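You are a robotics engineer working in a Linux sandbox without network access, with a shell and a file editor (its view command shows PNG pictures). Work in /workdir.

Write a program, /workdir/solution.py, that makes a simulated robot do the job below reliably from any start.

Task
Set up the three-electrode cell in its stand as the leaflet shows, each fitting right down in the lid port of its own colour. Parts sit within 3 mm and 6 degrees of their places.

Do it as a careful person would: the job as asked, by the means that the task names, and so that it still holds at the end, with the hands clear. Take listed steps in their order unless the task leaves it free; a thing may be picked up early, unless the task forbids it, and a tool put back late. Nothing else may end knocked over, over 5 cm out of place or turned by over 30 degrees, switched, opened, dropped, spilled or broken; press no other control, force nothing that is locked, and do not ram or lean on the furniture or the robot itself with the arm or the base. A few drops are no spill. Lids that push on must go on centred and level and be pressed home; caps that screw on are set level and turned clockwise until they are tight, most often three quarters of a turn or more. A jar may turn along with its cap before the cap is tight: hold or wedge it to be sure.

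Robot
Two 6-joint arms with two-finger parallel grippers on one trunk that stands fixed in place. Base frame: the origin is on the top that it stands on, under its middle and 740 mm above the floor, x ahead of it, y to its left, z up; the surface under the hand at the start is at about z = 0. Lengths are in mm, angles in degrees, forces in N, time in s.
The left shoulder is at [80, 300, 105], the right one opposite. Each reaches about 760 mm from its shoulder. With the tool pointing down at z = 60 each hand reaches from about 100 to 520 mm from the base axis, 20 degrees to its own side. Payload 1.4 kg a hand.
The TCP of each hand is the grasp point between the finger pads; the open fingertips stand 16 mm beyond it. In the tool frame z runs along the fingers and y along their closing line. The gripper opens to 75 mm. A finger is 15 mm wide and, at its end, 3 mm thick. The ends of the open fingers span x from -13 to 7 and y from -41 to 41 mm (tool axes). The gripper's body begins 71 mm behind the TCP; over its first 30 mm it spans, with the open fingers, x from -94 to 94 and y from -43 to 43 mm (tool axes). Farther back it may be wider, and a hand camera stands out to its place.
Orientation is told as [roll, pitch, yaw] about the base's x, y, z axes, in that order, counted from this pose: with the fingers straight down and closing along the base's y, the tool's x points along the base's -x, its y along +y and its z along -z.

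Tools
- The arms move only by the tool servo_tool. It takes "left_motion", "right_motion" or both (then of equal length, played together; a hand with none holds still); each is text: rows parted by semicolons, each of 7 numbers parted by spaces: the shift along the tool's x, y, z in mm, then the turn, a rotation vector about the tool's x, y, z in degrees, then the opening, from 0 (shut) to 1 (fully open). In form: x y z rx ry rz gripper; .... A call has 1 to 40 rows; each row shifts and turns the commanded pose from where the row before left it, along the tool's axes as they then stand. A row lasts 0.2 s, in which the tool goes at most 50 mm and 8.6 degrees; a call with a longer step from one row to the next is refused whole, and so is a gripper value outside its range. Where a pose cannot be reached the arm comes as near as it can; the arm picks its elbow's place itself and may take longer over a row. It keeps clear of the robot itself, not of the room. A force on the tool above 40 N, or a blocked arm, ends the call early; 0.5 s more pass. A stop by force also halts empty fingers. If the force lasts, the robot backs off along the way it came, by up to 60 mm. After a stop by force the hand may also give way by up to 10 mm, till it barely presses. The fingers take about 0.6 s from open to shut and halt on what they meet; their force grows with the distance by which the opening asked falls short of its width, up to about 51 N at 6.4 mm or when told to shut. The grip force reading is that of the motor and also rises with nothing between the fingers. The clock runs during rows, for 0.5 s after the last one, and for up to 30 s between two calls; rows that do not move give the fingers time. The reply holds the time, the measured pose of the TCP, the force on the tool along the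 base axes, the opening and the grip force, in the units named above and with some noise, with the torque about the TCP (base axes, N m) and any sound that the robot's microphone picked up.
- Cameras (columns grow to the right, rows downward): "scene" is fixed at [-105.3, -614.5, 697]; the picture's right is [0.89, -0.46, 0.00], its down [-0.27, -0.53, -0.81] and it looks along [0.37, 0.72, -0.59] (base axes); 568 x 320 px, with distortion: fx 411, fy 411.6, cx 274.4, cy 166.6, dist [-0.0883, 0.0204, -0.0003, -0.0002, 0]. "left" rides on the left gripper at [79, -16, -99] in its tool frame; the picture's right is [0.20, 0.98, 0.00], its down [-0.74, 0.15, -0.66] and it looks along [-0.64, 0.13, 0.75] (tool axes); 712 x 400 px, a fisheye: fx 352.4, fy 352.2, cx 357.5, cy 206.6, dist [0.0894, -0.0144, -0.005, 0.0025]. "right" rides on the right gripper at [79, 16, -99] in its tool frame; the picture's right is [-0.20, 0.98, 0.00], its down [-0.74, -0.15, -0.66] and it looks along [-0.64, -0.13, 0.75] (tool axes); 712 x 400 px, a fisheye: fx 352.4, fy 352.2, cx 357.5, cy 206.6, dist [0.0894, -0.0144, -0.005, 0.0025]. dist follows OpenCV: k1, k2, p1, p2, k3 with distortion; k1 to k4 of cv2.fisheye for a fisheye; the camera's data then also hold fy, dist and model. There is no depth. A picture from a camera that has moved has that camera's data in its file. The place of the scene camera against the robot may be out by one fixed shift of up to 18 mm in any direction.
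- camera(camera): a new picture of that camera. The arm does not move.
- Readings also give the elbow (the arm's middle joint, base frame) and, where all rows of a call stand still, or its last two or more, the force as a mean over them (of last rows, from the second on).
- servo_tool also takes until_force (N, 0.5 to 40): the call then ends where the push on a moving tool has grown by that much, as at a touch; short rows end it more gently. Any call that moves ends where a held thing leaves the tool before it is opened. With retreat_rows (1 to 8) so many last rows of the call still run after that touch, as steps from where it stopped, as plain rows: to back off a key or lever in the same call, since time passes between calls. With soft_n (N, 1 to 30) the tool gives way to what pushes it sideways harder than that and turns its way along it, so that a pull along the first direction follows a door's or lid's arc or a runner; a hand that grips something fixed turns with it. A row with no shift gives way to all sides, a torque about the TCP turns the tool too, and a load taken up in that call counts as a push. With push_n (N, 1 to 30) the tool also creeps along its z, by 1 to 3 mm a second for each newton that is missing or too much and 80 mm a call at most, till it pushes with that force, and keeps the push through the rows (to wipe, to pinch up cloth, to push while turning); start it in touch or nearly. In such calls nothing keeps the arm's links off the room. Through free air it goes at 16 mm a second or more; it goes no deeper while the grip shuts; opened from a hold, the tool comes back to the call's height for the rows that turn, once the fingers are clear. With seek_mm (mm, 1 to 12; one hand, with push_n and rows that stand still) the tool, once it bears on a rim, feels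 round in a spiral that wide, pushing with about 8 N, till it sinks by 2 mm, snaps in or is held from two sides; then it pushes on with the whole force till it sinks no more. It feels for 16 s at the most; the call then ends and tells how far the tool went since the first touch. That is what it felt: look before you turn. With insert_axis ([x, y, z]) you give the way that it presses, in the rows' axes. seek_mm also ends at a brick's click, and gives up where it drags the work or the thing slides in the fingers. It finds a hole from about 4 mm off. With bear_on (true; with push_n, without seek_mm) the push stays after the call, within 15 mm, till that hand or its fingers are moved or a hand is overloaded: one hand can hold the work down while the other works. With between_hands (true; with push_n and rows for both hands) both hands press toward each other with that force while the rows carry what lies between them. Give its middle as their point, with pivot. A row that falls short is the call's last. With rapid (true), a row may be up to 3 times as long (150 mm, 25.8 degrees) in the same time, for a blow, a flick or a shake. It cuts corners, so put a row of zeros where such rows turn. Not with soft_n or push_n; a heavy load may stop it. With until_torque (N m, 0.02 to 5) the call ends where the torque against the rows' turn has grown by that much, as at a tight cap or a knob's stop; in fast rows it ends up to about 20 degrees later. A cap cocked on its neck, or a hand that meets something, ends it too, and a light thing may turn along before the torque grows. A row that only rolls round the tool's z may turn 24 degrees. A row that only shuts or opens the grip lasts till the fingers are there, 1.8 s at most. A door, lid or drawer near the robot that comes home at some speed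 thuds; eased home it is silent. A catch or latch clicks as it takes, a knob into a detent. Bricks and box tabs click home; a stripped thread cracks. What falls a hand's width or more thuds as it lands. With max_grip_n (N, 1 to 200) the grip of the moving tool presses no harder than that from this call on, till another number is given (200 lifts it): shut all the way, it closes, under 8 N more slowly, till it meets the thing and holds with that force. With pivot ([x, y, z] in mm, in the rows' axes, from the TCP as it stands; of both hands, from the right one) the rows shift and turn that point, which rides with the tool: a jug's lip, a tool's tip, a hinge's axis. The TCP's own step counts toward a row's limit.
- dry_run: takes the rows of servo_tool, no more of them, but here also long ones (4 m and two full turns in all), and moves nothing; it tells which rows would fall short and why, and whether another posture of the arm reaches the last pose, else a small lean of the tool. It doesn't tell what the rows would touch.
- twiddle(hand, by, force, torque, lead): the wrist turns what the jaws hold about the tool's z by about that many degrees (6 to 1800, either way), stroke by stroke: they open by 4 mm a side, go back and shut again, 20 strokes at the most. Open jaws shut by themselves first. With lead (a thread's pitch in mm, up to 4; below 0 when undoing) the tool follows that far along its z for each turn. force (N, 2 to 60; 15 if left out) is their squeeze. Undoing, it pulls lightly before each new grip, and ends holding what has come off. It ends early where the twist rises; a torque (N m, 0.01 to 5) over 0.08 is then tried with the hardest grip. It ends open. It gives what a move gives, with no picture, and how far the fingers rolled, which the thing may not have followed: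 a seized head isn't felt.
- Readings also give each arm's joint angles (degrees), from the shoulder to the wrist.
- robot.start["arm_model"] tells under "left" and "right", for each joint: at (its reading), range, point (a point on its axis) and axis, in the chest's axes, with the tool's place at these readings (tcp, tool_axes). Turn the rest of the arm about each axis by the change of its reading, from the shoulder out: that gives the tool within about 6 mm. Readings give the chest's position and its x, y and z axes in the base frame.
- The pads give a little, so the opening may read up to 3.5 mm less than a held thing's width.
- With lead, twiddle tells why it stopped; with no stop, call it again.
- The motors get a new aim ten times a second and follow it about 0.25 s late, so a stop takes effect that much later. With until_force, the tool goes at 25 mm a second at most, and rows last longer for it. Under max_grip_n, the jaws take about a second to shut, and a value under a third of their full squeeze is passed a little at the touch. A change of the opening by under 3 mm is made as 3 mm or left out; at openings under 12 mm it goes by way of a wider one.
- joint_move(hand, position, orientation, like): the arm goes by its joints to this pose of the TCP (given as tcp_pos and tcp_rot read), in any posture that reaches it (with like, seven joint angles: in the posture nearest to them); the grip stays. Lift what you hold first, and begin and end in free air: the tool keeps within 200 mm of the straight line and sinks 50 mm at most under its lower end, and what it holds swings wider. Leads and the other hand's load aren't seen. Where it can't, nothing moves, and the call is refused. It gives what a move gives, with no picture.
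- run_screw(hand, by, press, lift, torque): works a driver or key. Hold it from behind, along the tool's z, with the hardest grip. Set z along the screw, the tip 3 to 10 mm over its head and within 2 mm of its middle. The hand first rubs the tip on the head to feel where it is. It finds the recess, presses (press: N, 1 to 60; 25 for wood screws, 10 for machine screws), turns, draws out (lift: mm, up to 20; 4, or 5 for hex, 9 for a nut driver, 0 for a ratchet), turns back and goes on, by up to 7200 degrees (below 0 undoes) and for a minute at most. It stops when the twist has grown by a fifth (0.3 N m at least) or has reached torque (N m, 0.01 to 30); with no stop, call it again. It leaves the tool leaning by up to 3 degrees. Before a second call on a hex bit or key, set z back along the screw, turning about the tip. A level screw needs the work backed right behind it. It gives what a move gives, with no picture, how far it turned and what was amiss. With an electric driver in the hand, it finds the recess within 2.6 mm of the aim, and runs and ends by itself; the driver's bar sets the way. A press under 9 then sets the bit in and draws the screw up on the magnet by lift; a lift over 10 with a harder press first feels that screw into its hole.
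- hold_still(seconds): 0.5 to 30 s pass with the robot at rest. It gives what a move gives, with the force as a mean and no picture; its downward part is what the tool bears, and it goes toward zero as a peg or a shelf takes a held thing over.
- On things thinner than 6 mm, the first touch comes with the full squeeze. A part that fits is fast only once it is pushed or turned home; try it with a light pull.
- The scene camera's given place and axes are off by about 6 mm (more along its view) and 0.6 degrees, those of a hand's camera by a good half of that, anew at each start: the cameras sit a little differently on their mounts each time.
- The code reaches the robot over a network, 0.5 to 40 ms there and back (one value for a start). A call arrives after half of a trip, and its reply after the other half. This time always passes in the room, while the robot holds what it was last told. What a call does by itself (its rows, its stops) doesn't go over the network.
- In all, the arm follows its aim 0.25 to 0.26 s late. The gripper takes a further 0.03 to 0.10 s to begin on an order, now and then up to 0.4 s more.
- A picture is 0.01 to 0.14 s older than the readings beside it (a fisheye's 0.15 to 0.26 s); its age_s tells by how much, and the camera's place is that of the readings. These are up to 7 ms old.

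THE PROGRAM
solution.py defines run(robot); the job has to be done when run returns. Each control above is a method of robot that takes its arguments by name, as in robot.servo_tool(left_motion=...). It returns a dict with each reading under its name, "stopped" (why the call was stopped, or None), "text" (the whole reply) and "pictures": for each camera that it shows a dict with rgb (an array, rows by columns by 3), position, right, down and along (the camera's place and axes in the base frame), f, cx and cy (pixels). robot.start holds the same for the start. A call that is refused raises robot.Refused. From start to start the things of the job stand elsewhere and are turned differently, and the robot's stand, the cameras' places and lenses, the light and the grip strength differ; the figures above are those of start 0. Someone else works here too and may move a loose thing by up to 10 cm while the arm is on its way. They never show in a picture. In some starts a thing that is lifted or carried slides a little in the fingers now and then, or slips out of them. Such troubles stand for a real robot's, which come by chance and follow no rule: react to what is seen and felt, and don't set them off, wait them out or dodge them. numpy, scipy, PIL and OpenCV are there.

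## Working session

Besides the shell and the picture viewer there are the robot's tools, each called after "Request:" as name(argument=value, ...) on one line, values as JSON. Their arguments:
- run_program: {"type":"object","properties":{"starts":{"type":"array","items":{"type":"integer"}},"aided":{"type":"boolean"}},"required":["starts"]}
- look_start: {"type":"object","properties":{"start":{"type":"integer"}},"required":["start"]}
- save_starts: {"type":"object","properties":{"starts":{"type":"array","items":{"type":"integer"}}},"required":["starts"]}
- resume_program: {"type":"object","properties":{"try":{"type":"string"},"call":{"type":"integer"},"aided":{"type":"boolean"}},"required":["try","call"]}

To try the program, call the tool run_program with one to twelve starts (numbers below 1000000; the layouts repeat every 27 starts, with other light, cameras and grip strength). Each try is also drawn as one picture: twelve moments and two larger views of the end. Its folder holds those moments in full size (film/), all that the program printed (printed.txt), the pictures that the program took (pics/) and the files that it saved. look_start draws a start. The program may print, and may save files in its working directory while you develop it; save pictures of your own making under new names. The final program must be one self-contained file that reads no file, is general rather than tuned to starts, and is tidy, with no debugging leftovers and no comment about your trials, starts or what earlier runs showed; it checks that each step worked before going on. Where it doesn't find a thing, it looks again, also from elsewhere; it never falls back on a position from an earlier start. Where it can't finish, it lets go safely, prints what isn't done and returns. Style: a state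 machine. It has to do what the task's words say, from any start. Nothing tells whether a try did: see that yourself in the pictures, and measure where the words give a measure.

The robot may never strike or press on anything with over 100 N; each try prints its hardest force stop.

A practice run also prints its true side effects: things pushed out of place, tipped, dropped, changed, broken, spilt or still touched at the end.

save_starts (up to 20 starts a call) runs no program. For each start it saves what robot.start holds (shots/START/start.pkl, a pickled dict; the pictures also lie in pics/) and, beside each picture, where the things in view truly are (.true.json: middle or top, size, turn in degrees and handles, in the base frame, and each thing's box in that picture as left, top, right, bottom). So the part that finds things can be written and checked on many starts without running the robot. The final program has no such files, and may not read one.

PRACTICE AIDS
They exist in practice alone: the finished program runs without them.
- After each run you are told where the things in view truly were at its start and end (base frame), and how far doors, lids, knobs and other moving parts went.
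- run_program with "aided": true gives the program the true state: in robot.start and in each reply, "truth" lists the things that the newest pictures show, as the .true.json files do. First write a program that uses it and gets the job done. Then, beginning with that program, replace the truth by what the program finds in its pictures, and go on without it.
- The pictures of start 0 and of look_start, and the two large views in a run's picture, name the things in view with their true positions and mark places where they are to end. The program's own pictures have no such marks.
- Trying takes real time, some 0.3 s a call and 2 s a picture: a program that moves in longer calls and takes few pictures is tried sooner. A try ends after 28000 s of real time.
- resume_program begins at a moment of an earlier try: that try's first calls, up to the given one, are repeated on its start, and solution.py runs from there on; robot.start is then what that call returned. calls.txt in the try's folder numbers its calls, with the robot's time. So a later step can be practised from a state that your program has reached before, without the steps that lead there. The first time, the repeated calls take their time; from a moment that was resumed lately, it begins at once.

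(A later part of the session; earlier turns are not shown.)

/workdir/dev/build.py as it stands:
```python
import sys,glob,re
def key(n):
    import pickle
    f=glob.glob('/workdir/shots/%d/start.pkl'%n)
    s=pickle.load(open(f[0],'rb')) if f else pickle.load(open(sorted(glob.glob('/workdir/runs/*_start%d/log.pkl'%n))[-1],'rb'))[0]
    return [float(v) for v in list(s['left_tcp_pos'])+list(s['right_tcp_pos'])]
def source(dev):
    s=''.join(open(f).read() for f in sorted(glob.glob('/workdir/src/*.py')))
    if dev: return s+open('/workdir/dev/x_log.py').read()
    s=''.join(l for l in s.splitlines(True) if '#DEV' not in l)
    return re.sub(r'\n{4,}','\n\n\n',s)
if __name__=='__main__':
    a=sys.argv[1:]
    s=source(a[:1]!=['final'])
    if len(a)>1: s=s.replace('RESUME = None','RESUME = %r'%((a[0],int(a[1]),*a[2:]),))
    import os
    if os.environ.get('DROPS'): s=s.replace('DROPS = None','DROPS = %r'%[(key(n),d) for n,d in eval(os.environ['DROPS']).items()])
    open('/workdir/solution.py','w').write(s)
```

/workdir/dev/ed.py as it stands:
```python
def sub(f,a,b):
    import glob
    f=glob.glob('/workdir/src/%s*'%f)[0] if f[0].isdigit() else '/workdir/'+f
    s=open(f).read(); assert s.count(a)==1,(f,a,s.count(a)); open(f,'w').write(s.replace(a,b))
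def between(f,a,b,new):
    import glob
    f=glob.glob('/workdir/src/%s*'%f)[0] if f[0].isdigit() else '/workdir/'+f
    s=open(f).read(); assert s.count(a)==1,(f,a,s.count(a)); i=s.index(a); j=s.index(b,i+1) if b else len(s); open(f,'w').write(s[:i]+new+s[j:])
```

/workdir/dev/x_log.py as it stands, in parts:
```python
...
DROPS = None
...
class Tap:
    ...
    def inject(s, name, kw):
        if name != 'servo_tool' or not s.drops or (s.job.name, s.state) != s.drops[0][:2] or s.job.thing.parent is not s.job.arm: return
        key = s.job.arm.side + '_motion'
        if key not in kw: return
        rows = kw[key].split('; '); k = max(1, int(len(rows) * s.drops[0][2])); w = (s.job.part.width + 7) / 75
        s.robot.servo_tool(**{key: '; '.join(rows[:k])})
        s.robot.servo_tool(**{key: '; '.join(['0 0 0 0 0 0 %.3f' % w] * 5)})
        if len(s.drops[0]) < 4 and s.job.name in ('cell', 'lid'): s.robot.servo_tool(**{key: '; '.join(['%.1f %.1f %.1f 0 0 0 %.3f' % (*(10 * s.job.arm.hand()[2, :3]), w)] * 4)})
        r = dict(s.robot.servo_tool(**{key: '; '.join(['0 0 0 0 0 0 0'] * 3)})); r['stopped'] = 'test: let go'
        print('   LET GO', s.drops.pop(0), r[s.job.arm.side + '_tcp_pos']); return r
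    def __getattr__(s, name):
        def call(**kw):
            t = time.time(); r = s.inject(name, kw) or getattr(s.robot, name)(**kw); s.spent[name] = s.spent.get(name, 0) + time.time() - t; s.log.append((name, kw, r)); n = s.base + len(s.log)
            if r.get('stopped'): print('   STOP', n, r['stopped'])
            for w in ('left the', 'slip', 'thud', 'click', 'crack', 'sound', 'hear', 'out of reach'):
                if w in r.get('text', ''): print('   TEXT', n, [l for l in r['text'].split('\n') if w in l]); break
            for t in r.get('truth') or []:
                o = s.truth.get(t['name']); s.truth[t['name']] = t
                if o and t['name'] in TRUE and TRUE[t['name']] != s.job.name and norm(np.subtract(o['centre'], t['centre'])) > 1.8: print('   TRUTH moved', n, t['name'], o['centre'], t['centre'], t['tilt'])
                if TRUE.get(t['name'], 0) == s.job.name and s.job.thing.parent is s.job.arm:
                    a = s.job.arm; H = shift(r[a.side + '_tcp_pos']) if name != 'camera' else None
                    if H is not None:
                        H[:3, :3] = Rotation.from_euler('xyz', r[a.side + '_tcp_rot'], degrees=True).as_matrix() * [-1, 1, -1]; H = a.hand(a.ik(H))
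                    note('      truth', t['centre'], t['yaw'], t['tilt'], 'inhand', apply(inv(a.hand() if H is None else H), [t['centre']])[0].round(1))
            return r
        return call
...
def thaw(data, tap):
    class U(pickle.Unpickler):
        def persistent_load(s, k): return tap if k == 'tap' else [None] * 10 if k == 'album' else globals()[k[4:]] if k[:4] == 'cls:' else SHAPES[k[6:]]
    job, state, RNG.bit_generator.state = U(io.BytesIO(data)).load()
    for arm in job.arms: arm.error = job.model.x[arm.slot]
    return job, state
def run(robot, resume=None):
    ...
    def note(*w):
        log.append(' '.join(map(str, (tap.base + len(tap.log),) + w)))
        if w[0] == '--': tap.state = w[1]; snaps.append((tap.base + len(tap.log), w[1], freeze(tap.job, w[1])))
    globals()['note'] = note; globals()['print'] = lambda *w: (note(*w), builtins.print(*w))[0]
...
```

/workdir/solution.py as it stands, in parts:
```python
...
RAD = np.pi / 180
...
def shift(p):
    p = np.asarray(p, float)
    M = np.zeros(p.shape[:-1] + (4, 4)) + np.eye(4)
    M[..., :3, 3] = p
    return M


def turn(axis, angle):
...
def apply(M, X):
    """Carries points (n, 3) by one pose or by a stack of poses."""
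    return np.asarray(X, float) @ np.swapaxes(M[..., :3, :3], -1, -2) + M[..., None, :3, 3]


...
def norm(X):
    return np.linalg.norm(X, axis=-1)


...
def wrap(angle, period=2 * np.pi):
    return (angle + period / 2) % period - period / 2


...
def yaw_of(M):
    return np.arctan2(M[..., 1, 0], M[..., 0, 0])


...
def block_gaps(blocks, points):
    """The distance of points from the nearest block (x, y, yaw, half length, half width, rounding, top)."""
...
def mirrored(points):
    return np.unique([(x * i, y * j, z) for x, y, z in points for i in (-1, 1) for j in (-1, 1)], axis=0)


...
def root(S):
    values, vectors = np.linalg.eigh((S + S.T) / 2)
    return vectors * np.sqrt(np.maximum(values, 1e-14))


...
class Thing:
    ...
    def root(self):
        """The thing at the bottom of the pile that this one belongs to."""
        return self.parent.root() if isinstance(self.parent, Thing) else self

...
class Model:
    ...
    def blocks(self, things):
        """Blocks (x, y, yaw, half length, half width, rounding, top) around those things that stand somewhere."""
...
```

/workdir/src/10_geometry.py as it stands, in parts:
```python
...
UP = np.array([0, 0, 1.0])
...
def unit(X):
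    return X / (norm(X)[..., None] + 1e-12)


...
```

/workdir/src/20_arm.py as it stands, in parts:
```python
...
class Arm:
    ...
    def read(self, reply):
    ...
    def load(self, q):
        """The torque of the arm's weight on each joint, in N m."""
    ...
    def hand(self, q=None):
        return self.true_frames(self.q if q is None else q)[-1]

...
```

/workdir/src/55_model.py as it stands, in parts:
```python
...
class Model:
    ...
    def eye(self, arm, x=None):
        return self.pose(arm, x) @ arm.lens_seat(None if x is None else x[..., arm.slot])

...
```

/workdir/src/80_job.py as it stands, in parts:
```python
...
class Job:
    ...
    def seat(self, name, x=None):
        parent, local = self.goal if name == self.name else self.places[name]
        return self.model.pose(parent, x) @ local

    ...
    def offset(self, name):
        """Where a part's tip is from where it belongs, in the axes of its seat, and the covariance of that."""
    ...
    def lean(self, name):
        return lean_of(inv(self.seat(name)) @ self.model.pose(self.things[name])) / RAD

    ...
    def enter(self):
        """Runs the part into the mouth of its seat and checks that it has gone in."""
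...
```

View /workdir/runs/025_start2009/film.png

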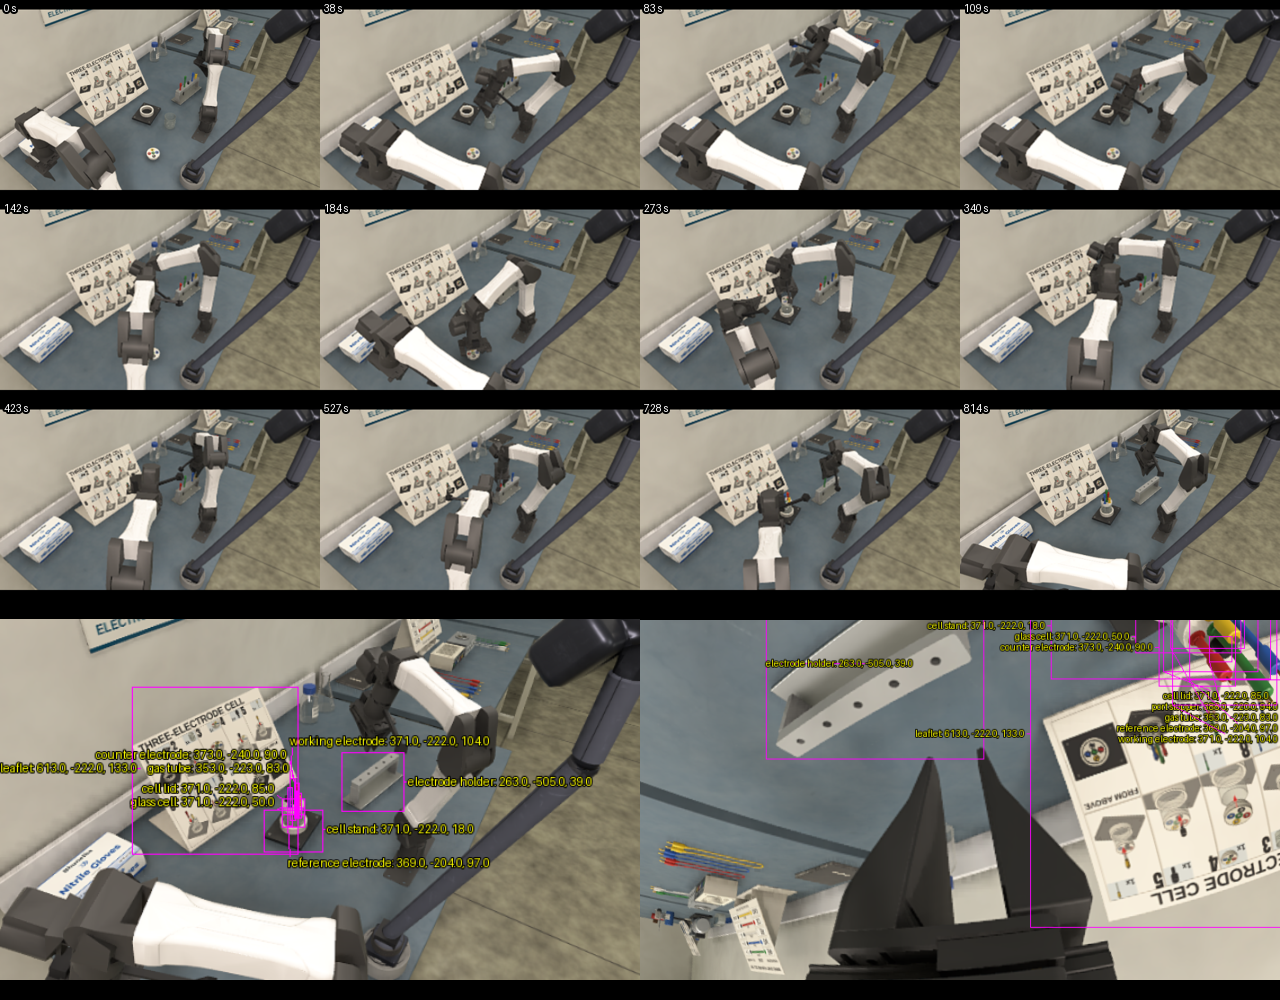

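```bash
cd /workdir; awk '/-- carry yellow/{f=1} /-- release yellow/{f=0} f' runs/025_start2017/notes.txt | cut -c1-120 | sed 's/^\([0-9]*\) */\1 /'
```

```text
114 -- carry yellow
117 fit yellow 0.83 n23 su1 [-0.8  0.4 -0.6  0.5  1.7 -0. ]
117 look r lid+ gre+ red+ rac+ bla+ yel+
119 fit yellow 0.89 n29 su8 [ 2.  -0.4 -1.6  0.3  1.3 -0.2]
119 look l sta+ lid+ red+ rac+ cel+ bla+ yel+
119 -- align yellow
121 fit yellow 0.97 n32 su1 [-0.1  0.  -0.2  0.   0.2  0. ]
121 look l sta+ lid+ red+ rac+ cel+ bla+ yel+
122 fit yellow 0.79 n25 su0 [-0.1  0.  -0.   0.   0.  -0.1]
122 look r lid+ red+ rac+ bla+ yel+
122 offset [-0.82  0.01 69.39] [0.16 0.12 0.15] lean 0.4
124 stroke [ 0.24  0.45 65.62] lean 0.4
125 fit yellow 0.91 n32 su1 [ 0.2  0.1 -0.3  0.   0.   0. ]
125 look l sta+ lid+ red+ rac+ cel+ bla+ yel+
125 offset [ 0.42  0.55 65.55] [0.19 0.47 0.2 ] lean 0.4
125 -- enter yellow
127 entered [-0.04  1.04 61.26] [-0.4  0.   6.1]
128 fit yellow 0.91 n31 su0 [-0.1  0.  -0.3  0.1  0.4 -0. ]
128 look l sta+ lid+ red+ rac+ cel+ bla+ yel+
128 seen [-0.9  -0.19 61.04] lean 0.8
128 Setback: the yellow did not go in.
128 -- recover yellow
129 -- carry yellow
131 fit yellow 0.83 n24 su1 [-0.6  0.2  0.9  0.3  0.5 -0.2]
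131 look r lid+ red+ rac+ bla+ yel+
133 fit yellow 0.84 n26 su7 [ 1.1 -0.1 -1.  -0.4 -1.1  0.2]
133 look l sta+ lid+ red+ rac+ bla+ yel+
133 -- align yellow
135 fit yellow 0.86 n27 su0 [-0.2  0.  -0.2  0.   0.1 -0. ]
135 look l sta+ lid+ red+ rac+ bla+ yel+
136 fit yellow 0.76 n25 su1 [-0.1  0.  -0.1 -0.1  0.  -0.1]
136 look r lid+ red+ rac+ bla+ yel+
136 offset [-0.47  0.49 69.67] [0.16 0.12 0.16] lean 0.3
138 stroke [-1.55  0.36 66.11] lean 0.2
140 stroke [-0.04 -0.33 65.94] lean 0.2
141 fit yellow 0.97 n26 su1 [ 0.4  0.1 -0.2  0.   0.  -0. ]
141 look l sta+ lid+ red+ rac+ cel+ bla+ yel+
141 offset [ 0.28 -0.16 65.78] [0.16 0.38 0.24] lean 0.2
141 -- enter yellow
143 entered [ 0.08  0.02 61.59] [ 1.4 -1.   5.2]
144 fit yellow 0.92 n26 su1 [ 0.  -0.1  0.6 -0.2 -1.3  0. ]
144 look l sta+ lid+ red+ rac+ bla+ yel+
144 seen [ 1.49  0.28 62.26] lean 2.4
144 Setback: the yellow did not go in.
144 -- recover yellow
145 -- carry yellow
147 fit yellow 0.79 n24 su2 [-1.1  0.3  0.2  0.1  1.5 -0.1]
147 look r lid+ red+ rac+ bla+ yel+
149 fit yellow 0.85 n29 su3 [ 1.  -0.3 -0.6 -0.1 -0.4 -0.1]
149 look l sta+ lid+ gre+ red+ rac+ cel+ bla+ yel+
149 -- align yellow
151 fit yellow 0.91 n31 su2 [ 0.3  0.1 -0.  -0.1 -0.3  0. ]
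151 look l sta+ lid+ gre+ red+ rac+ cel+ bla+ yel+
152 fit yellow 0.79 n25 su0 [-0.1  0.  -0.1  0.   0.  -0. ]
152 look r lid+ red+ rac+ bla+ yel+
152 offset [-0.28 -0.78 69.22] [0.17 0.12 0.13] lean 0.3
154 stroke [-0.59 -0.06 66.7 ] lean 0.3
155 fit yellow 0.90 n32 su2 [-0.2 -0.2  0.3  0.   0.2 -0. ]
155 look l sta+ lid+ gre+ red+ rac+ cel+ bla+ yel+
155 offset [-0.86 -0.24 66.85] [0.14 0.39 0.19] lean 0.3
155 -- enter yellow
157 entered [ 0.11 -0.64 61.49] [-1.3 -1.6  2.6]
158 fit yellow 0.87 n31 su0 [ 0.4 -0.1  0.6 -0.2 -1.1  0. ]
158 look l sta+ lid+ gre+ red+ rac+ cel+ bla+ yel+
158 seen [ 1.27  0.02 62.05] lean 2.2
158 Setback: the yellow did not go in.
158 -- recover yellow
159 -- carry yellow
161 fit yellow 0.83 n23 su2 [-1.5  0.3  0.2  0.4  1.8  0. ]
161 look r lid+ red+ rac+ bla+ yel+
163 fit yellow 1.00 n29 su12 [ 1.  -0.2 -0.4 -0.6 -2.2  0.3]
163 look l sta+ lid+ red+ rac+ cel+ bla+ yel+
163 -- align yellow
165 fit yellow 0.97 n29 su5 [ 0.6  0.2 -0.2 -0.1 -0.5  0. ]
165 look l sta+ lid+ red+ rac+ cel+ bla+ yel+
166 fit yellow 0.75 n24 su1 [-0.1  0.  -0.1 -0.   0.  -0.1]
166 look r lid+ red+ rac+ bla+ yel+
166 offset [ 0.99  0.89 69.  ] [0.19 0.13 0.15] lean 0.5
168 stroke [-0.17 -0.27 65.53] lean 0.2
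169 fit yellow 0.97 n30 su2 [ 0.2  0.1 -0.1 -0.  -0.2  0. ]
169 look l sta+ lid+ red+ rac+ cel+ bla+ yel+
169 offset [ 0.1  -0.13 65.53] [0.19 0.4  0.2 ] lean 0.2
169 -- enter yellow
171 entered [-0.35  0.27 54.4 ] [ 0.9 -0.2 -0.6]
172 fit yellow 1.00 n29 su0 [ 0.1  0.1 -0.  -0.1 -0.8  0. ]
172 look l sta+ lid+ red+ rac+ cel+ bla+ yel+
172 seen [ 0.36 -0.16 54.44] lean 0.7
172 -- lower yellow
173 down [-0.07 -0.69 12.26] [ 0.5 -0.1  0.4]
174 down [-0.01 -0.79 -0.14] [ 0.1  0.5 -1.1]
175 fit yellow 0.35 n13 su1 [-0.3 -0.4  0.6 -0.1 -0.  -0. ]
175 look l sta+ lid+ red+ rac+ cel+
175 seen [ 0.19 -0.24 -0.06] lean 0.1 lid 0.4 [0.  0.5]
```

Request:
run_program(starts=[2018,2019,2020,2021,2022,2023,2024,2026,2039])

```text
start 2018: the program ran to its end; ended at 700 s after 286 calls; force stops 0; side effects: none; picture: runs/026_start2018/film.png
truly, at the start (base frame, mm): cell stand middle [256.0, 186.0, 18.0], turned -44.0 degrees; glass cell middle [346.0, 370.0, 35.0], turned -42.0 degrees; cell lid middle [201.0, 390.0, 10.0], turned 143.0 degrees; port stopper middle [276.0, -178.0, 77.0], turned -54.0 degrees; gas tube middle [323.0, -243.0, 66.0], turned -54.0 degrees; counter electrode middle [230.0, -113.0, 73.0], turned -54.0 degrees; reference electrode middle [300.0, -211.0, 80.0], turned -54.0 degrees; working electrode middle [253.0, -146.0, 87.0], turned -54.0 degrees; leaflet middle [565.0, 210.0, 133.0], turned -94.0 degrees; electrode holder middle [276.0, -178.0, 39.0], turned -54.0 degrees; cap middle [660.0, -360.0, 129.0], turned -80.0 degrees; lab bottle middle [660.0, -360.0, 68.0], turned -80.0 degrees; conical flask middle [660.0, -480.0, 73.0], turned -90.0 degrees; box of nitrile gloves middle [660.0, 600.0, 33.0], turned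 -86.0 degrees
truly, at the end (base frame, mm): cell stand middle [256.0, 186.0, 18.0], turned -44.0 degrees; glass cell middle [256.0, 186.0, 50.0], turned -89.0 degrees; cell lid middle [257.0, 185.0, 85.0], turned -42.0 degrees; port stopper middle [245.0, 173.0, 94.0], turned -99.0 degrees; gas tube middle [269.0, 198.0, 83.0], turned -33.0 degrees; counter electrode middle [244.0, 197.0, 90.0], turned -18.0 degrees; working electrode middle [257.0, 186.0, 104.0], turned -33.0 degrees; electrode holder middle [276.0, -178.0, 39.0], turned -54.0 degrees; leaflet middle [565.0, 210.0, 133.0], turned -94.0 degrees; cap middle [660.0, -360.0, 129.0], turned -80.0 degrees; lab bottle middle [660.0, -360.0, 68.0], turned -80.0 degrees
Setback: the black did not go in.
Setback: the blue did not go in.
The cell is set up.
todo [] calls 286 pics 100 real 1122 cpu 117 MB 696 {'ser': 792, 'cam': 191}

start 2019: the program ran to its end; ended at 540 s after 232 calls; force stops 0; side effects: none; picture: runs/026_start2019/film.png
truly, at the start (base frame, mm): cell stand middle [318.0, -294.0, 18.0], turned 117.0 degrees; glass cell middle [385.0, -94.0, 35.0], turned -13.0 degrees; cell lid middle [133.0, -101.0, 10.0], turned 72.0 degrees; counter electrode middle [273.0, -486.0, 73.0], turned -109.0 degrees; reference electrode middle [234.0, -599.0, 80.0], turned -109.0 degrees; leaflet middle [569.0, -224.0, 133.0], turned -91.0 degrees; box of nitrile gloves middle [660.0, 200.0, 33.0], turned -86.0 degrees; electrode holder middle [247.0, -561.0, 39.0], turned -109.0 degrees
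truly, at the end (base frame, mm): cell stand middle [318.0, -294.0, 18.0], turned 117.0 degrees; glass cell middle [318.0, -295.0, 50.0], turned -44.0 degrees; cell lid middle [318.0, -294.0, 85.0], turned 117.0 degrees; port stopper middle [334.0, -286.0, 94.0], turned 13.0 degrees; gas tube middle [303.0, -302.0, 83.0], turned 10.0 degrees; counter electrode middle [326.0, -310.0, 90.0], turned -22.0 degrees; reference electrode middle [310.0, -278.0, 97.0], turned -42.0 degrees; working electrode middle [318.0, -294.0, 104.0], turned -74.0 degrees; electrode holder middle [247.0, -561.0, 39.0], turned -109.0 degrees; leaflet middle [569.0, -224.0, 133.0], turned -91.0 degrees
Setback: the yellow did not go in.
The cell is set up.
todo [] calls 232 pics 90 real 942 cpu 106 MB 666 {'ser': 653, 'cam': 162}

start 2020: the program ran to its end; ended at 548 s after 226 calls; force stops 0; side effects: none; picture: runs/026_start2020/film.png
truly, at the start (base frame, mm): cell stand middle [313.0, 234.0, 18.0], turned -145.0 degrees; glass cell middle [554.0, 248.0, 35.0], turned -27.0 degrees; cell lid middle [499.0, 337.0, 10.0], turned 105.0 degrees; port stopper middle [339.0, 81.0, 77.0], turned -130.0 degrees; gas tube middle [287.0, 20.0, 66.0], turned -130.0 degrees; counter electrode middle [390.0, 142.0, 73.0], turned -130.0 degrees; reference electrode middle [313.0, 50.0, 80.0], turned -130.0 degrees; working electrode middle [364.0, 111.0, 87.0], turned -130.0 degrees; cap middle [283.0, -368.0, 129.0], turned -125.0 degrees; lab bottle middle [283.0, -368.0, 68.0], turned -125.0 degrees; electrode holder middle [339.0, 81.0, 39.0], turned -130.0 degrees; leaflet middle [564.0, 20.0, 133.0], turned -137.0 degrees; conical flask middle [198.0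, -453.0, 73.0], turned -135.0 degrees
truly, at the end (base frame, mm): cell stand middle [313.0, 234.0, 18.0], turned -145.0 degrees; glass cell middle [313.0, 234.0, 50.0], turned -55.0 degrees; cell lid middle [314.0, 235.0, 85.0], turned -145.0 degrees; port stopper middle [304.0, 249.0, 94.0], turned -16.0 degrees; gas tube middle [324.0, 220.0, 83.0], turned -30.0 degrees; counter electrode middle [328.0, 245.0, 90.0], turned -72.0 degrees; reference electrode middle [300.0, 225.0, 97.0], turned -105.0 degrees; working electrode middle [314.0, 235.0, 104.0], turned -81.0 degrees; cap middle [283.0, -368.0, 129.0], turned -125.0 degrees; lab bottle middle [283.0, -368.0, 68.0], turned -125.0 degrees; conical flask middle [198.0, -453.0, 73.0], turned -135.0 degrees; electrode holder middle [339.0, 81.0, 39.0], turned -130.0 degrees
The cell is set up.
todo [] calls 226 pics 79 real 881 cpu 100 MB 659 {'ser': 603, 'cam': 156}

start 2021: the program ran to its end; ended at 706 s after 331 calls; force stops 0; side effects: none; picture: runs/026_start2021/film.png
truly, at the start (base frame, mm): cell stand middle [250.0, -259.0, 18.0], turned -103.0 degrees; glass cell middle [356.0, -127.0, 35.0], turned 70.0 degrees; cell lid middle [290.0, -25.0, 10.0], turned 177.0 degrees; gas tube middle [152.0, -569.0, 66.0], turned -86.0 degrees; counter electrode middle [141.0, -410.0, 73.0], turned -86.0 degrees; reference electrode middle [149.0, -529.0, 80.0], turned -86.0 degrees; working electrode middle [144.0, -450.0, 87.0], turned -86.0 degrees; leaflet middle [516.0, -312.0, 133.0], turned -90.0 degrees; box of nitrile gloves middle [610.0, 250.0, 33.0], turned -86.0 degrees; electrode holder middle [146.0, -490.0, 39.0], turned -86.0 degrees
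truly, at the end (base frame, mm): cell stand middle [250.0, -259.0, 18.0], turned -103.0 degrees; glass cell middle [250.0, -259.0, 50.0], turned 24.0 degrees; cell lid middle [251.0, -260.0, 85.0], turned -100.0 degrees; port stopper middle [234.0, -257.0, 94.0], turned 25.0 degrees; gas tube middle [268.0, -263.0, 83.0], turned 24.0 degrees; counter electrode middle [254.0, -243.0, 90.0], turned 21.0 degrees; reference electrode middle [248.0, -277.0, 97.0], turned -6.0 degrees; working electrode middle [251.0, -260.0, 104.0], turned 36.0 degrees; electrode holder middle [146.0, -490.0, 39.0], turned -86.0 degrees; leaflet middle [516.0, -312.0, 133.0], turned -90.0 degrees; box of nitrile gloves middle [610.0, 250.0, 33.0], turned -86.0 degrees
Setback: the yellow did not go in.
Setback: the blue did not go in.
Setback: the blue did not go in.
Setback: the blue did not go in.
Setback: the blue did not go in.
The cell is set up.
todo [] calls 331 pics 124 real 1215 cpu 118 MB 658 {'ser': 860, 'cam': 222}

start 2022: the program ran to its end; ended at 495 s after 208 calls; force stops 0; side effects: none; picture: runs/026_start2022/film.png
truly, at the start (base frame, mm): cell stand middle [282.0, -346.0, 18.0], turned -1.0 degrees; glass cell middle [301.0, -160.0, 35.0], turned -149.0 degrees; port stopper middle [247.0, -574.0, 77.0], turned -117.0 degrees; gas tube middle [210.0, -645.0, 66.0], turned -117.0 degrees; counter electrode middle [284.0, -503.0, 73.0], turned -117.0 degrees; reference electrode middle [229.0, -609.0, 80.0], turned -117.0 degrees; working electrode middle [265.0, -538.0, 87.0], turned -117.0 degrees; leaflet middle [535.0, -224.0, 133.0], turned -91.0 degrees; box of nitrile gloves middle [660.0, 200.0, 33.0], turned -86.0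 degrees; electrode holder middle [247.0, -574.0, 39.0], turned -117.0 degrees
truly, at the end (base frame, mm): cell stand middle [282.0, -346.0, 18.0], turned -1.0 degrees; glass cell middle [282.0, -347.0, 50.0], turned 160.0 degrees; cell lid middle [283.0, -347.0, 85.0], turned 0.0 degrees; port stopper middle [283.0, -364.0, 94.0], turned -7.0 degrees; gas tube middle [283.0, -329.0, 83.0], turned -104.0 degrees; counter electrode middle [265.0, -347.0, 90.0], turned -34.0 degrees; reference electrode middle [300.0, -346.0, 97.0], turned -72.0 degrees; working electrode middle [283.0, -346.0, 104.0], turned -68.0 degrees; electrode holder middle [247.0, -574.0, 39.0], turned -117.0 degrees; leaflet middle [535.0, -224.0, 133.0], turned -91.0 degrees
The cell is set up.
todo [] calls 208 pics 81 real 872 cpu 99 MB 649 {'ser': 604, 'cam': 145}

start 2023: the program ran to its end; ended at 543 s after 233 calls; force stops 0; side effects: none; picture: runs/026_start2023/film.png
truly, at the start (base frame, mm): cell stand middle [259.0, -272.0, 18.0], turned -8.0 degrees; glass cell middle [315.0, -137.0, 35.0], turned -44.0 degrees; cell lid middle [53.0, -116.0, 10.0], turned -51.0 degrees; port stopper middle [199.0, -487.0, 77.0], turned -122.0 degrees; gas tube middle [156.0, -555.0, 66.0], turned -122.0 degrees; counter electrode middle [241.0, -419.0, 73.0], turned -122.0 degrees; reference electrode middle [178.0, -521.0, 80.0], turned -122.0 degrees; working electrode middle [220.0, -453.0, 87.0], turned -122.0 degrees; leaflet middle [540.0, -270.0, 133.0], turned -78.0 degrees; box of nitrile gloves middle [610.0, 250.0, 33.0], turned -86.0 degrees; electrode holder middle [199.0, -487.0, 39.0], turned -122.0 degrees
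truly, at the end (base frame, mm): cell stand middle [259.0, -272.0, 18.0], turned -8.0 degrees; glass cell middle [259.0, -272.0, 50.0], turned -73.0 degrees; cell lid middle [260.0, -271.0, 85.0], turned -8.0 degrees; port stopper middle [257.0, -289.0, 94.0], turned 12.0 degrees; gas tube middle [262.0, -254.0, 83.0], turned 20.0 degrees; counter electrode middle [242.0, -269.0, 90.0], turned -73.0 degrees; reference electrode middle [277.0, -274.0, 97.0], turned -52.0 degrees; working electrode middle [259.0, -272.0, 104.0], turned -60.0 degrees; electrode holder middle [199.0, -487.0, 39.0], turned -122.0 degrees; leaflet middle [540.0, -270.0, 133.0], turned -78.0 degrees; box of nitrile gloves middle [610.0, 250.0, 33.0], turned -86.0 degrees
Setback: the green did not go in.
The cell is set up.
todo [] calls 233 pics 88 real 954 cpu 100 MB 674 {'ser': 673, 'cam': 161}

start 2024: the program ran to its end; ended at 669 s after 289 calls; force stops 0; side effects: none; picture: runs/026_start2024/film.png
truly, at the start (base frame, mm): cell stand middle [333.0, 274.0, 18.0], turned -62.0 degrees; glass cell middle [483.0, 372.0, 35.0], turned -45.0 degrees; cell lid middle [433.0, 492.0, 10.0], turned 56.0 degrees; port stopper middle [183.0, 79.0, 77.0], turned -132.0 degrees; gas tube middle [129.0, 20.0, 66.0], turned -132.0 degrees; counter electrode middle [236.0, 138.0, 73.0], turned -132.0 degrees; reference electrode middle [156.0, 50.0, 80.0], turned -132.0 degrees; working electrode middle [210.0, 109.0, 87.0], turned -132.0 degrees; cap middle [318.0, -332.0, 129.0], turned -126.0 degrees; lab bottle middle [318.0, -332.0, 68.0], turned -126.0 degrees; conical flask middle [233.0, -417.0, 73.0], turned -135.0 degrees; leaflet middle [648.0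, 110.0, 133.0], turned -120.0 degrees; electrode holder middle [183.0, 79.0, 39.0], turned -132.0 degrees
truly, at the end (base frame, mm): cell stand middle [333.0, 274.0, 18.0], turned -62.0 degrees; glass cell middle [334.0, 274.0, 50.0], turned -49.0 degrees; cell lid middle [335.0, 274.0, 85.0], turned -64.0 degrees; port stopper middle [319.0, 266.0, 94.0], turned -20.0 degrees; gas tube middle [351.0, 281.0, 83.0], turned -24.0 degrees; counter electrode middle [327.0, 290.0, 90.0], turned -86.0 degrees; reference electrode middle [342.0, 258.0, 97.0], turned -68.0 degrees; working electrode middle [334.0, 274.0, 104.0], turned -107.0 degrees; cap middle [318.0, -332.0, 129.0], turned -126.0 degrees; conical flask middle [233.0, -417.0, 73.0], turned -135.0 degrees; lab bottle middle [318.0, -332.0, 68.0], turned -126.0 degrees; electrode holder middle [183.0, 79.0, 39.0], turned -132.0 degrees; notebook middle [-7.0, -658.0, 7.0], turned -51.0 degrees
Setback: the red did not go in.
Setback: the green did not go in.
Setback: the green did not go in.
The cell is set up.
todo [] calls 289 pics 102 real 1111 cpu 116 MB 688 {'ser': 775, 'cam': 198}

start 2026: the program ran to its end; ended at 550 s after 228 calls; force stops 0; side effects: none; picture: runs/026_start2026/film.png
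truly, at the start (base frame, mm): cell stand middle [353.0, 225.0, 18.0], turned 118.0 degrees; glass cell middle [501.0, 261.0, 35.0], turned -131.0 degrees; cell lid middle [511.0, 386.0, 10.0], turned 138.0 degrees; gas tube middle [146.0, 14.0, 66.0], turned -152.0 degrees; counter electrode middle [288.0, 88.0, 73.0], turned -152.0 degrees; reference electrode middle [181.0, 32.0, 80.0], turned -152.0 degrees; working electrode middle [252.0, 70.0, 87.0], turned -152.0 degrees; cap middle [283.0, -368.0, 129.0], turned -125.0 degrees; lab bottle middle [283.0, -368.0, 68.0], turned -125.0 degrees; conical flask middle [198.0, -453.0, 73.0], turned -135.0 degrees; leaflet middle [614.0, 62.0, 133.0], turned -149.0 degrees; electrode holder middle [217.0, 51.0, 39.0], turned -152.0 degrees
truly, at the end (base frame, mm): cell stand middle [353.0, 225.0, 18.0], turned 118.0 degrees; glass cell middle [353.0, 225.0, 50.0], turned -143.0 degrees; cell lid middle [354.0, 225.0, 85.0], turned 119.0 degrees; port stopper middle [369.0, 233.0, 94.0], turned -17.0 degrees; gas tube middle [339.0, 216.0, 83.0], turned -117.0 degrees; counter electrode middle [362.0, 210.0, 90.0], turned -97.0 degrees; reference electrode middle [345.0, 240.0, 97.0], turned -100.0 degrees; working electrode middle [354.0, 225.0, 104.0], turned -156.0 degrees; cap middle [283.0, -368.0, 129.0], turned -125.0 degrees; lab bottle middle [283.0, -368.0, 68.0], turned -125.0 degrees; conical flask middle [198.0, -453.0, 73.0], turned -135.0 degrees; electrode holder middle [217.0, 51.0, 39.0], turned -152.0 degrees
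The cell is set up.
todo [] calls 228 pics 81 real 931 cpu 105 MB 635 {'ser': 645, 'cam': 156}

start 2039: the program ran to its end; ended at 599 s after 246 calls; force stops 0; side effects: none; picture: runs/026_start2039/film.png
truly, at the start (base frame, mm): cell stand middle [211.0, -216.0, 18.0], turned -109.0 degrees; glass cell middle [276.0, -64.0, 35.0], turned 59.0 degrees; cell lid middle [152.0, -31.0, 10.0], turned -108.0 degrees; port stopper middle [234.0, -515.0, 77.0], turned -77.0 degrees; counter electrode middle [204.0, -441.0, 73.0], turned -70.0 degrees; reference electrode middle [248.0, -552.0, 80.0], turned -53.0 degrees; working electrode middle [218.0, -478.0, 87.0], turned -62.0 degrees; electrode holder middle [233.0, -515.0, 39.0], turned -68.0 degrees; box of nitrile gloves middle [610.0, 250.0, 33.0], turned -86.0 degrees
truly, at the end (base frame, mm): cell stand middle [211.0, -216.0, 18.0], turned -109.0 degrees; glass cell middle [211.0, -216.0, 50.0], turned 30.0 degrees; cell lid middle [211.0, -217.0, 85.0], turned -110.0 degrees; port stopper middle [195.0, -211.0, 94.0], turned 29.0 degrees; gas tube middle [228.0, -223.0, 83.0], turned 31.0 degrees; counter electrode middle [217.0, -201.0, 90.0], turned -2.0 degrees; reference electrode middle [206.0, -233.0, 97.0], turned 25.0 degrees; working electrode middle [211.0, -217.0, 104.0], turned 32.0 degrees; electrode holder middle [233.0, -515.0, 39.0], turned -68.0 degrees; leaflet middle [490.0, -305.0, 133.0], turned -82.0 degrees; box of nitrile gloves middle [610.0, 250.0, 33.0], turned -86.0 degrees
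Setback: the cell did not go in.
The cell is set up.
todo [] calls 246 pics 94 real 1039 cpu 123 MB 657 {'ser': 727, 'cam': 167}
```

```bash
cd /workdir/dev; cat > t27.py <<'EOF'
from off import *
import sys
rows=[]
for f in sorted(glob.glob('/workdir/runs/02[56]_*/log.pkl')):
    start,(base,log),snaps=pickle.load(open(f,'rb'))
    class T: pass
    for (c,s,d),(c2,s2,d2) in zip(snaps,snaps[1:]):
        if s!='enter': continue
        j,_=thaw(d,T()); j2,_=thaw(d2,T())
        H=j.arm.hand(); y=unit(H[:3,1]*[1,1,0]); x=np.cross(y,UP); R=np.array([x,y,UP])@j.seat(j.name)[:3,:3]
        a=R@j.offset(j.name)[0]; b=R@j2.offset(j.name)[0]
        # where the tip was at rim height by the readings, with the model as before
        rep=[r for n,k,r in log[c:c2] if n=='servo_tool'][-1]; j.arm.read(rep); e=R@j.offset(j.name)[0]
        w=np.array([x,y])@unit((j.seat(j.name)-j.model.eye(j.arm.other))[:3,3]*[1,1,0])
        sig=np.sqrt(np.diag(R@j.offset(j.name)[1]@R.T))
        rows.append((f[14:27],c,j.name,s2=='lower',a,e,b,w,j.arm.side,sig,j2.lean(j.name)))
pickle.dump(rows,open('/tmp/enter.pkl','wb'))
EOF
python3 t27.py; cat > t28.py <<'EOF'
import pickle,numpy as np
np.set_printoptions(suppress=True,precision=2,linewidth=200)
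rows=pickle.load(open('/tmp/enter.pkl','rb'))
for n in 'cell lid black yellow red blue green'.split():
    R=[r for r in rows if r[2]==n]; ok=[r for r in R if r[3]]
    print(n,len(ok),len(R),'before',np.mean([r[4][:2] for r in ok],0),np.std([r[4][:2] for r in ok],0),'entered',np.mean([r[5][:2] for r in ok],0),np.std([r[5][:2] for r in ok],0),'seen',np.mean([r[6][:2] for r in ok],0),np.std([r[6][:2] for r in ok],0))
    for r in R:
        if not r[3]: print('    ',r[0][4:],r[1],r[8][0],r[4],r[5],r[6],'sight',r[7],'lean %.1f'%r[10])
EOF
python3 t28.py
```

```text
cell 16 17 before [-0.34 -0.15] [0.4  0.53] entered [-0.23 -0.06] [0.38 0.38] seen [ 0.03 -0.13] [1.23 0.47]
     start2039 27 r [-0.4  -0.21 22.36] [-0.41 -0.4  13.18] [ 0.43 -0.13 19.65] sight [-0.74 -0.67] lean 1.8
lid 16 16 before [-0.02 -0.11] [0.43 0.34] entered [-0.31  0.06] [0.43 0.41] seen [-0.22  0.06] [0.7  0.45]
black 17 19 before [-0.1   0.02] [0.31 0.43] entered [0.15 0.01] [0.35 0.39] seen [-0.03 -0.05] [0.66 0.65]
     start2011 99 r [-0.31  0.28 19.58] [ 0.2   0.13 12.44] [ 1.04 -0.65 14.62] sight [-0.78  0.63] lean 1.0
     start2018 93 r [ 0.72 -0.3  21.57] [ 1.39  0.11 14.26] [ 0.88  0.09 14.34] sight [-0.95 -0.32] lean 0.6
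yellow 16 23 before [ 0.23 -0.03] [0.63 0.44] entered [ 0.04 -0.05] [0.62 0.55] seen [ 0.3 -0.2] [0.54 0.5 ]
     start2011 141 r [-0.13  0.27 66.58] [ 0.91 -0.06 61.37] [ 3.44 -0.52 62.29] sight [-0.68  0.73] lean 2.9
     start2014 112 r [-0.13 -0.17 66.01] [ 4.03 -0.47 61.39] [ 3.24  0.61 62.2 ] sight [-0.31 -0.95] lean 5.9
     start2017 125 r [ 0.64  0.58 65.54] [ 0.2   1.11 61.26] [-0.75 -0.06 61.04] sight [ 0. -1.] lean 0.8
     start2017 141 r [ 0.66 -0.19 65.78] [ 0.45  0.01 61.59] [ 1.88  0.15 62.25] sight [-0.06 -1.  ] lean 2.4
     start2017 155 r [-0.68 -0.27 66.85] [ 0.23 -0.76 61.49] [ 1.45 -0.21 62.05] sight [-0.06 -1.  ] lean 2.2
     start2019 115 r [ 0.06  0.56 66.23] [ 0.78  0.28 61.67] [ 0.88  0.46 62.5 ] sight [ 0.33 -0.94] lean 1.7
     start2021 122 r [ 0.84  0.31 65.92] [ 2.31  0.06 61.61] [ 4.11  0.42 62.59] sight [ 0.4  -0.92] lean 4.3
red 16 17 before [ 0.14 -0.19] [0.46 0.31] entered [-0.21  0.03] [0.5  0.54] seen [0.05 0.07] [0.68 0.49]
     start2024 153 l [-0.4  -0.72 64.41] [ 1.92 -0.62 61.74] [ 0.42 -0.3  62.25] sight [0.41 0.91] lean 1.6
blue 16 21 before [-0.08 -0.12] [0.47 0.51] entered [-0.17  0.09] [0.62 0.55] seen [0.22 0.27] [2.27 0.65]
     start2018 226 r [ 0.6  -0.14 65.47] [ 2.25  0.11 63.11] [ 2.59  0.89 61.95] sight [-0.69 -0.72] lean 1.5
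     start2021 214 r [-0.31 -0.1  65.74] [ 2.09 -0.59 61.6 ] [ 1.31 -1.1  63.22] sight [ 0.38 -0.92] lean 1.4
     start2021 231 r [-0.28 -0.51 66.66] [ 1.47 -0.33 62.  ] [ 1.36 -0.47 62.99] sight [ 0.38 -0.92] lean 1.5
     start2021 246 r [-0.24 -0.47 65.92] [ 2.95 -0.6  62.37] [ 2.2  -0.94 61.75] sight [ 0.61 -0.79] lean 1.0
     start2021 261 r [ 0.15 -0.97 64.88] [ 4.25 -1.43 61.73] [ 2.26 -2.4  62.08] sight [ 0.25 -0.97] lean 0.8
green 16 20 before [-0.09 -0.  ] [0.77 0.65] entered [-0.02 -0.02] [0.79 0.56] seen [0.04 0.05] [0.71 0.71]
     start2011 261 r [-0.08 -0.49 66.68] [ 0.42  0.6  60.01] [ 3.12  0.4  61.3 ] sight [-0.94  0.33] lean 1.5
     start2023 200 r [ 0.2  -1.9  65.93] [ 1.69 -0.61 58.76] [-0.5  -0.35 60.37] sight [-0.75 -0.67] lean 1.2
     start2024 243 l [-0.74 -0.08 65.36] [ 6.33  1.17 61.48] [ 6.97  0.02 62.02] sight [0.13 0.99] lean 1.8
     start2024 258 l [-0.56  0.48 67.2 ] [ 0.7  -0.08 59.93] [ 0.78  0.99 59.51] sight [0.03 1.  ] lean 1.0
```

```bash
cd /workdir; cat > /tmp/e.py <<'EOF'
import sys; sys.path.insert(0,'/workdir/dev')
from ed import *
sub('dev/x_log.py','''        if name != 'servo_tool' or not s.drops or''','''        if name != 'servo_tool' or not s.drops or isinstance(s.drops[0][2], str) or''')
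sub('dev/x_log.py','''    def __getattr__(s, name):
        def call''','''    def misplace(s):
        j = s.job
        if s.drops and isinstance(s.drops[0][2], str) and j.todo and (j.todo[0], s.state) == s.drops[0][:2]:
            _, _, name, far = s.drops.pop(0); t = j.things[name]; rng = np.random.default_rng(len(s.log)); best = None
            rest = j.model.blocks([o for o in j.things.values() if o.root() is not t])
            for a in rng.uniform(0, 7, 12):
                W = shift([far * np.cos(a), far * np.sin(a), 0]) @ t.local @ turn(2, rng.normal(0, 0.2) * far / 100)
                pts = apply(W, mirrored([(dict(rack=115, stand=70).get(name, 25), dict(rack=35, stand=55).get(name, 25), 5), (0, 30, 5)]))
                m = min(block_gaps(rest, pts).min(), 40) + min(min(norm(pts - a.base).min() for a in j.arms) - 170, 0) + min(440 - min(norm(W[:3, 3] - a.base) for a in j.arms), 0)
                if best is None or m > best[0]: best = m, W
            print('   MISPLACED', name, (best[1] - t.local)[:2, 3].round(), round(wrap(yaw_of(best[1]) - yaw_of(t.local)) / RAD)); t.local = best[1]
    def __getattr__(s, name):
        def call''')
sub('dev/x_log.py','''tap.state = w[1]; snaps''','''tap.state = w[1]; tap.misplace(); snaps''')
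EOF
python3 /tmp/e.py
DROPS="{2013:[('cell','choose','cell',90),('lid','choose','lid',95),('black','choose','rack',95),('red','carry','stand',80),('green','choose','rack',70)],
2014:[('cell','carry','stand',95),('lid','carry','stand',30),('black','choose','rack',40),('yellow','choose','rack',15),('blue','choose','rack',100)],
2016:[('lid','choose','lid',25),('lid','carry','stand',95),('yellow','choose','rack',80),('yellow','carry','stand',15),('green','choose','rack',40)],
2020:[('cell','choose','cell',20),('black','carry','stand',60),('red','choose','rack',60),('blue','choose','rack',8),('green','carry','stand',95)],
2022:[('lid','carry',0.5),('red','carry',0.3)],
2023:[('black','carry',0.6),('green','carry',0.4)],
2026:[('yellow','carry',0.4),('blue','carry',0.7)],
2015:[('blue','carry',0.25),('green','carry',0.8)]}" python3 dev/build.py; grep -c "^DROPS = \[" solution.py
```

```text
1
```

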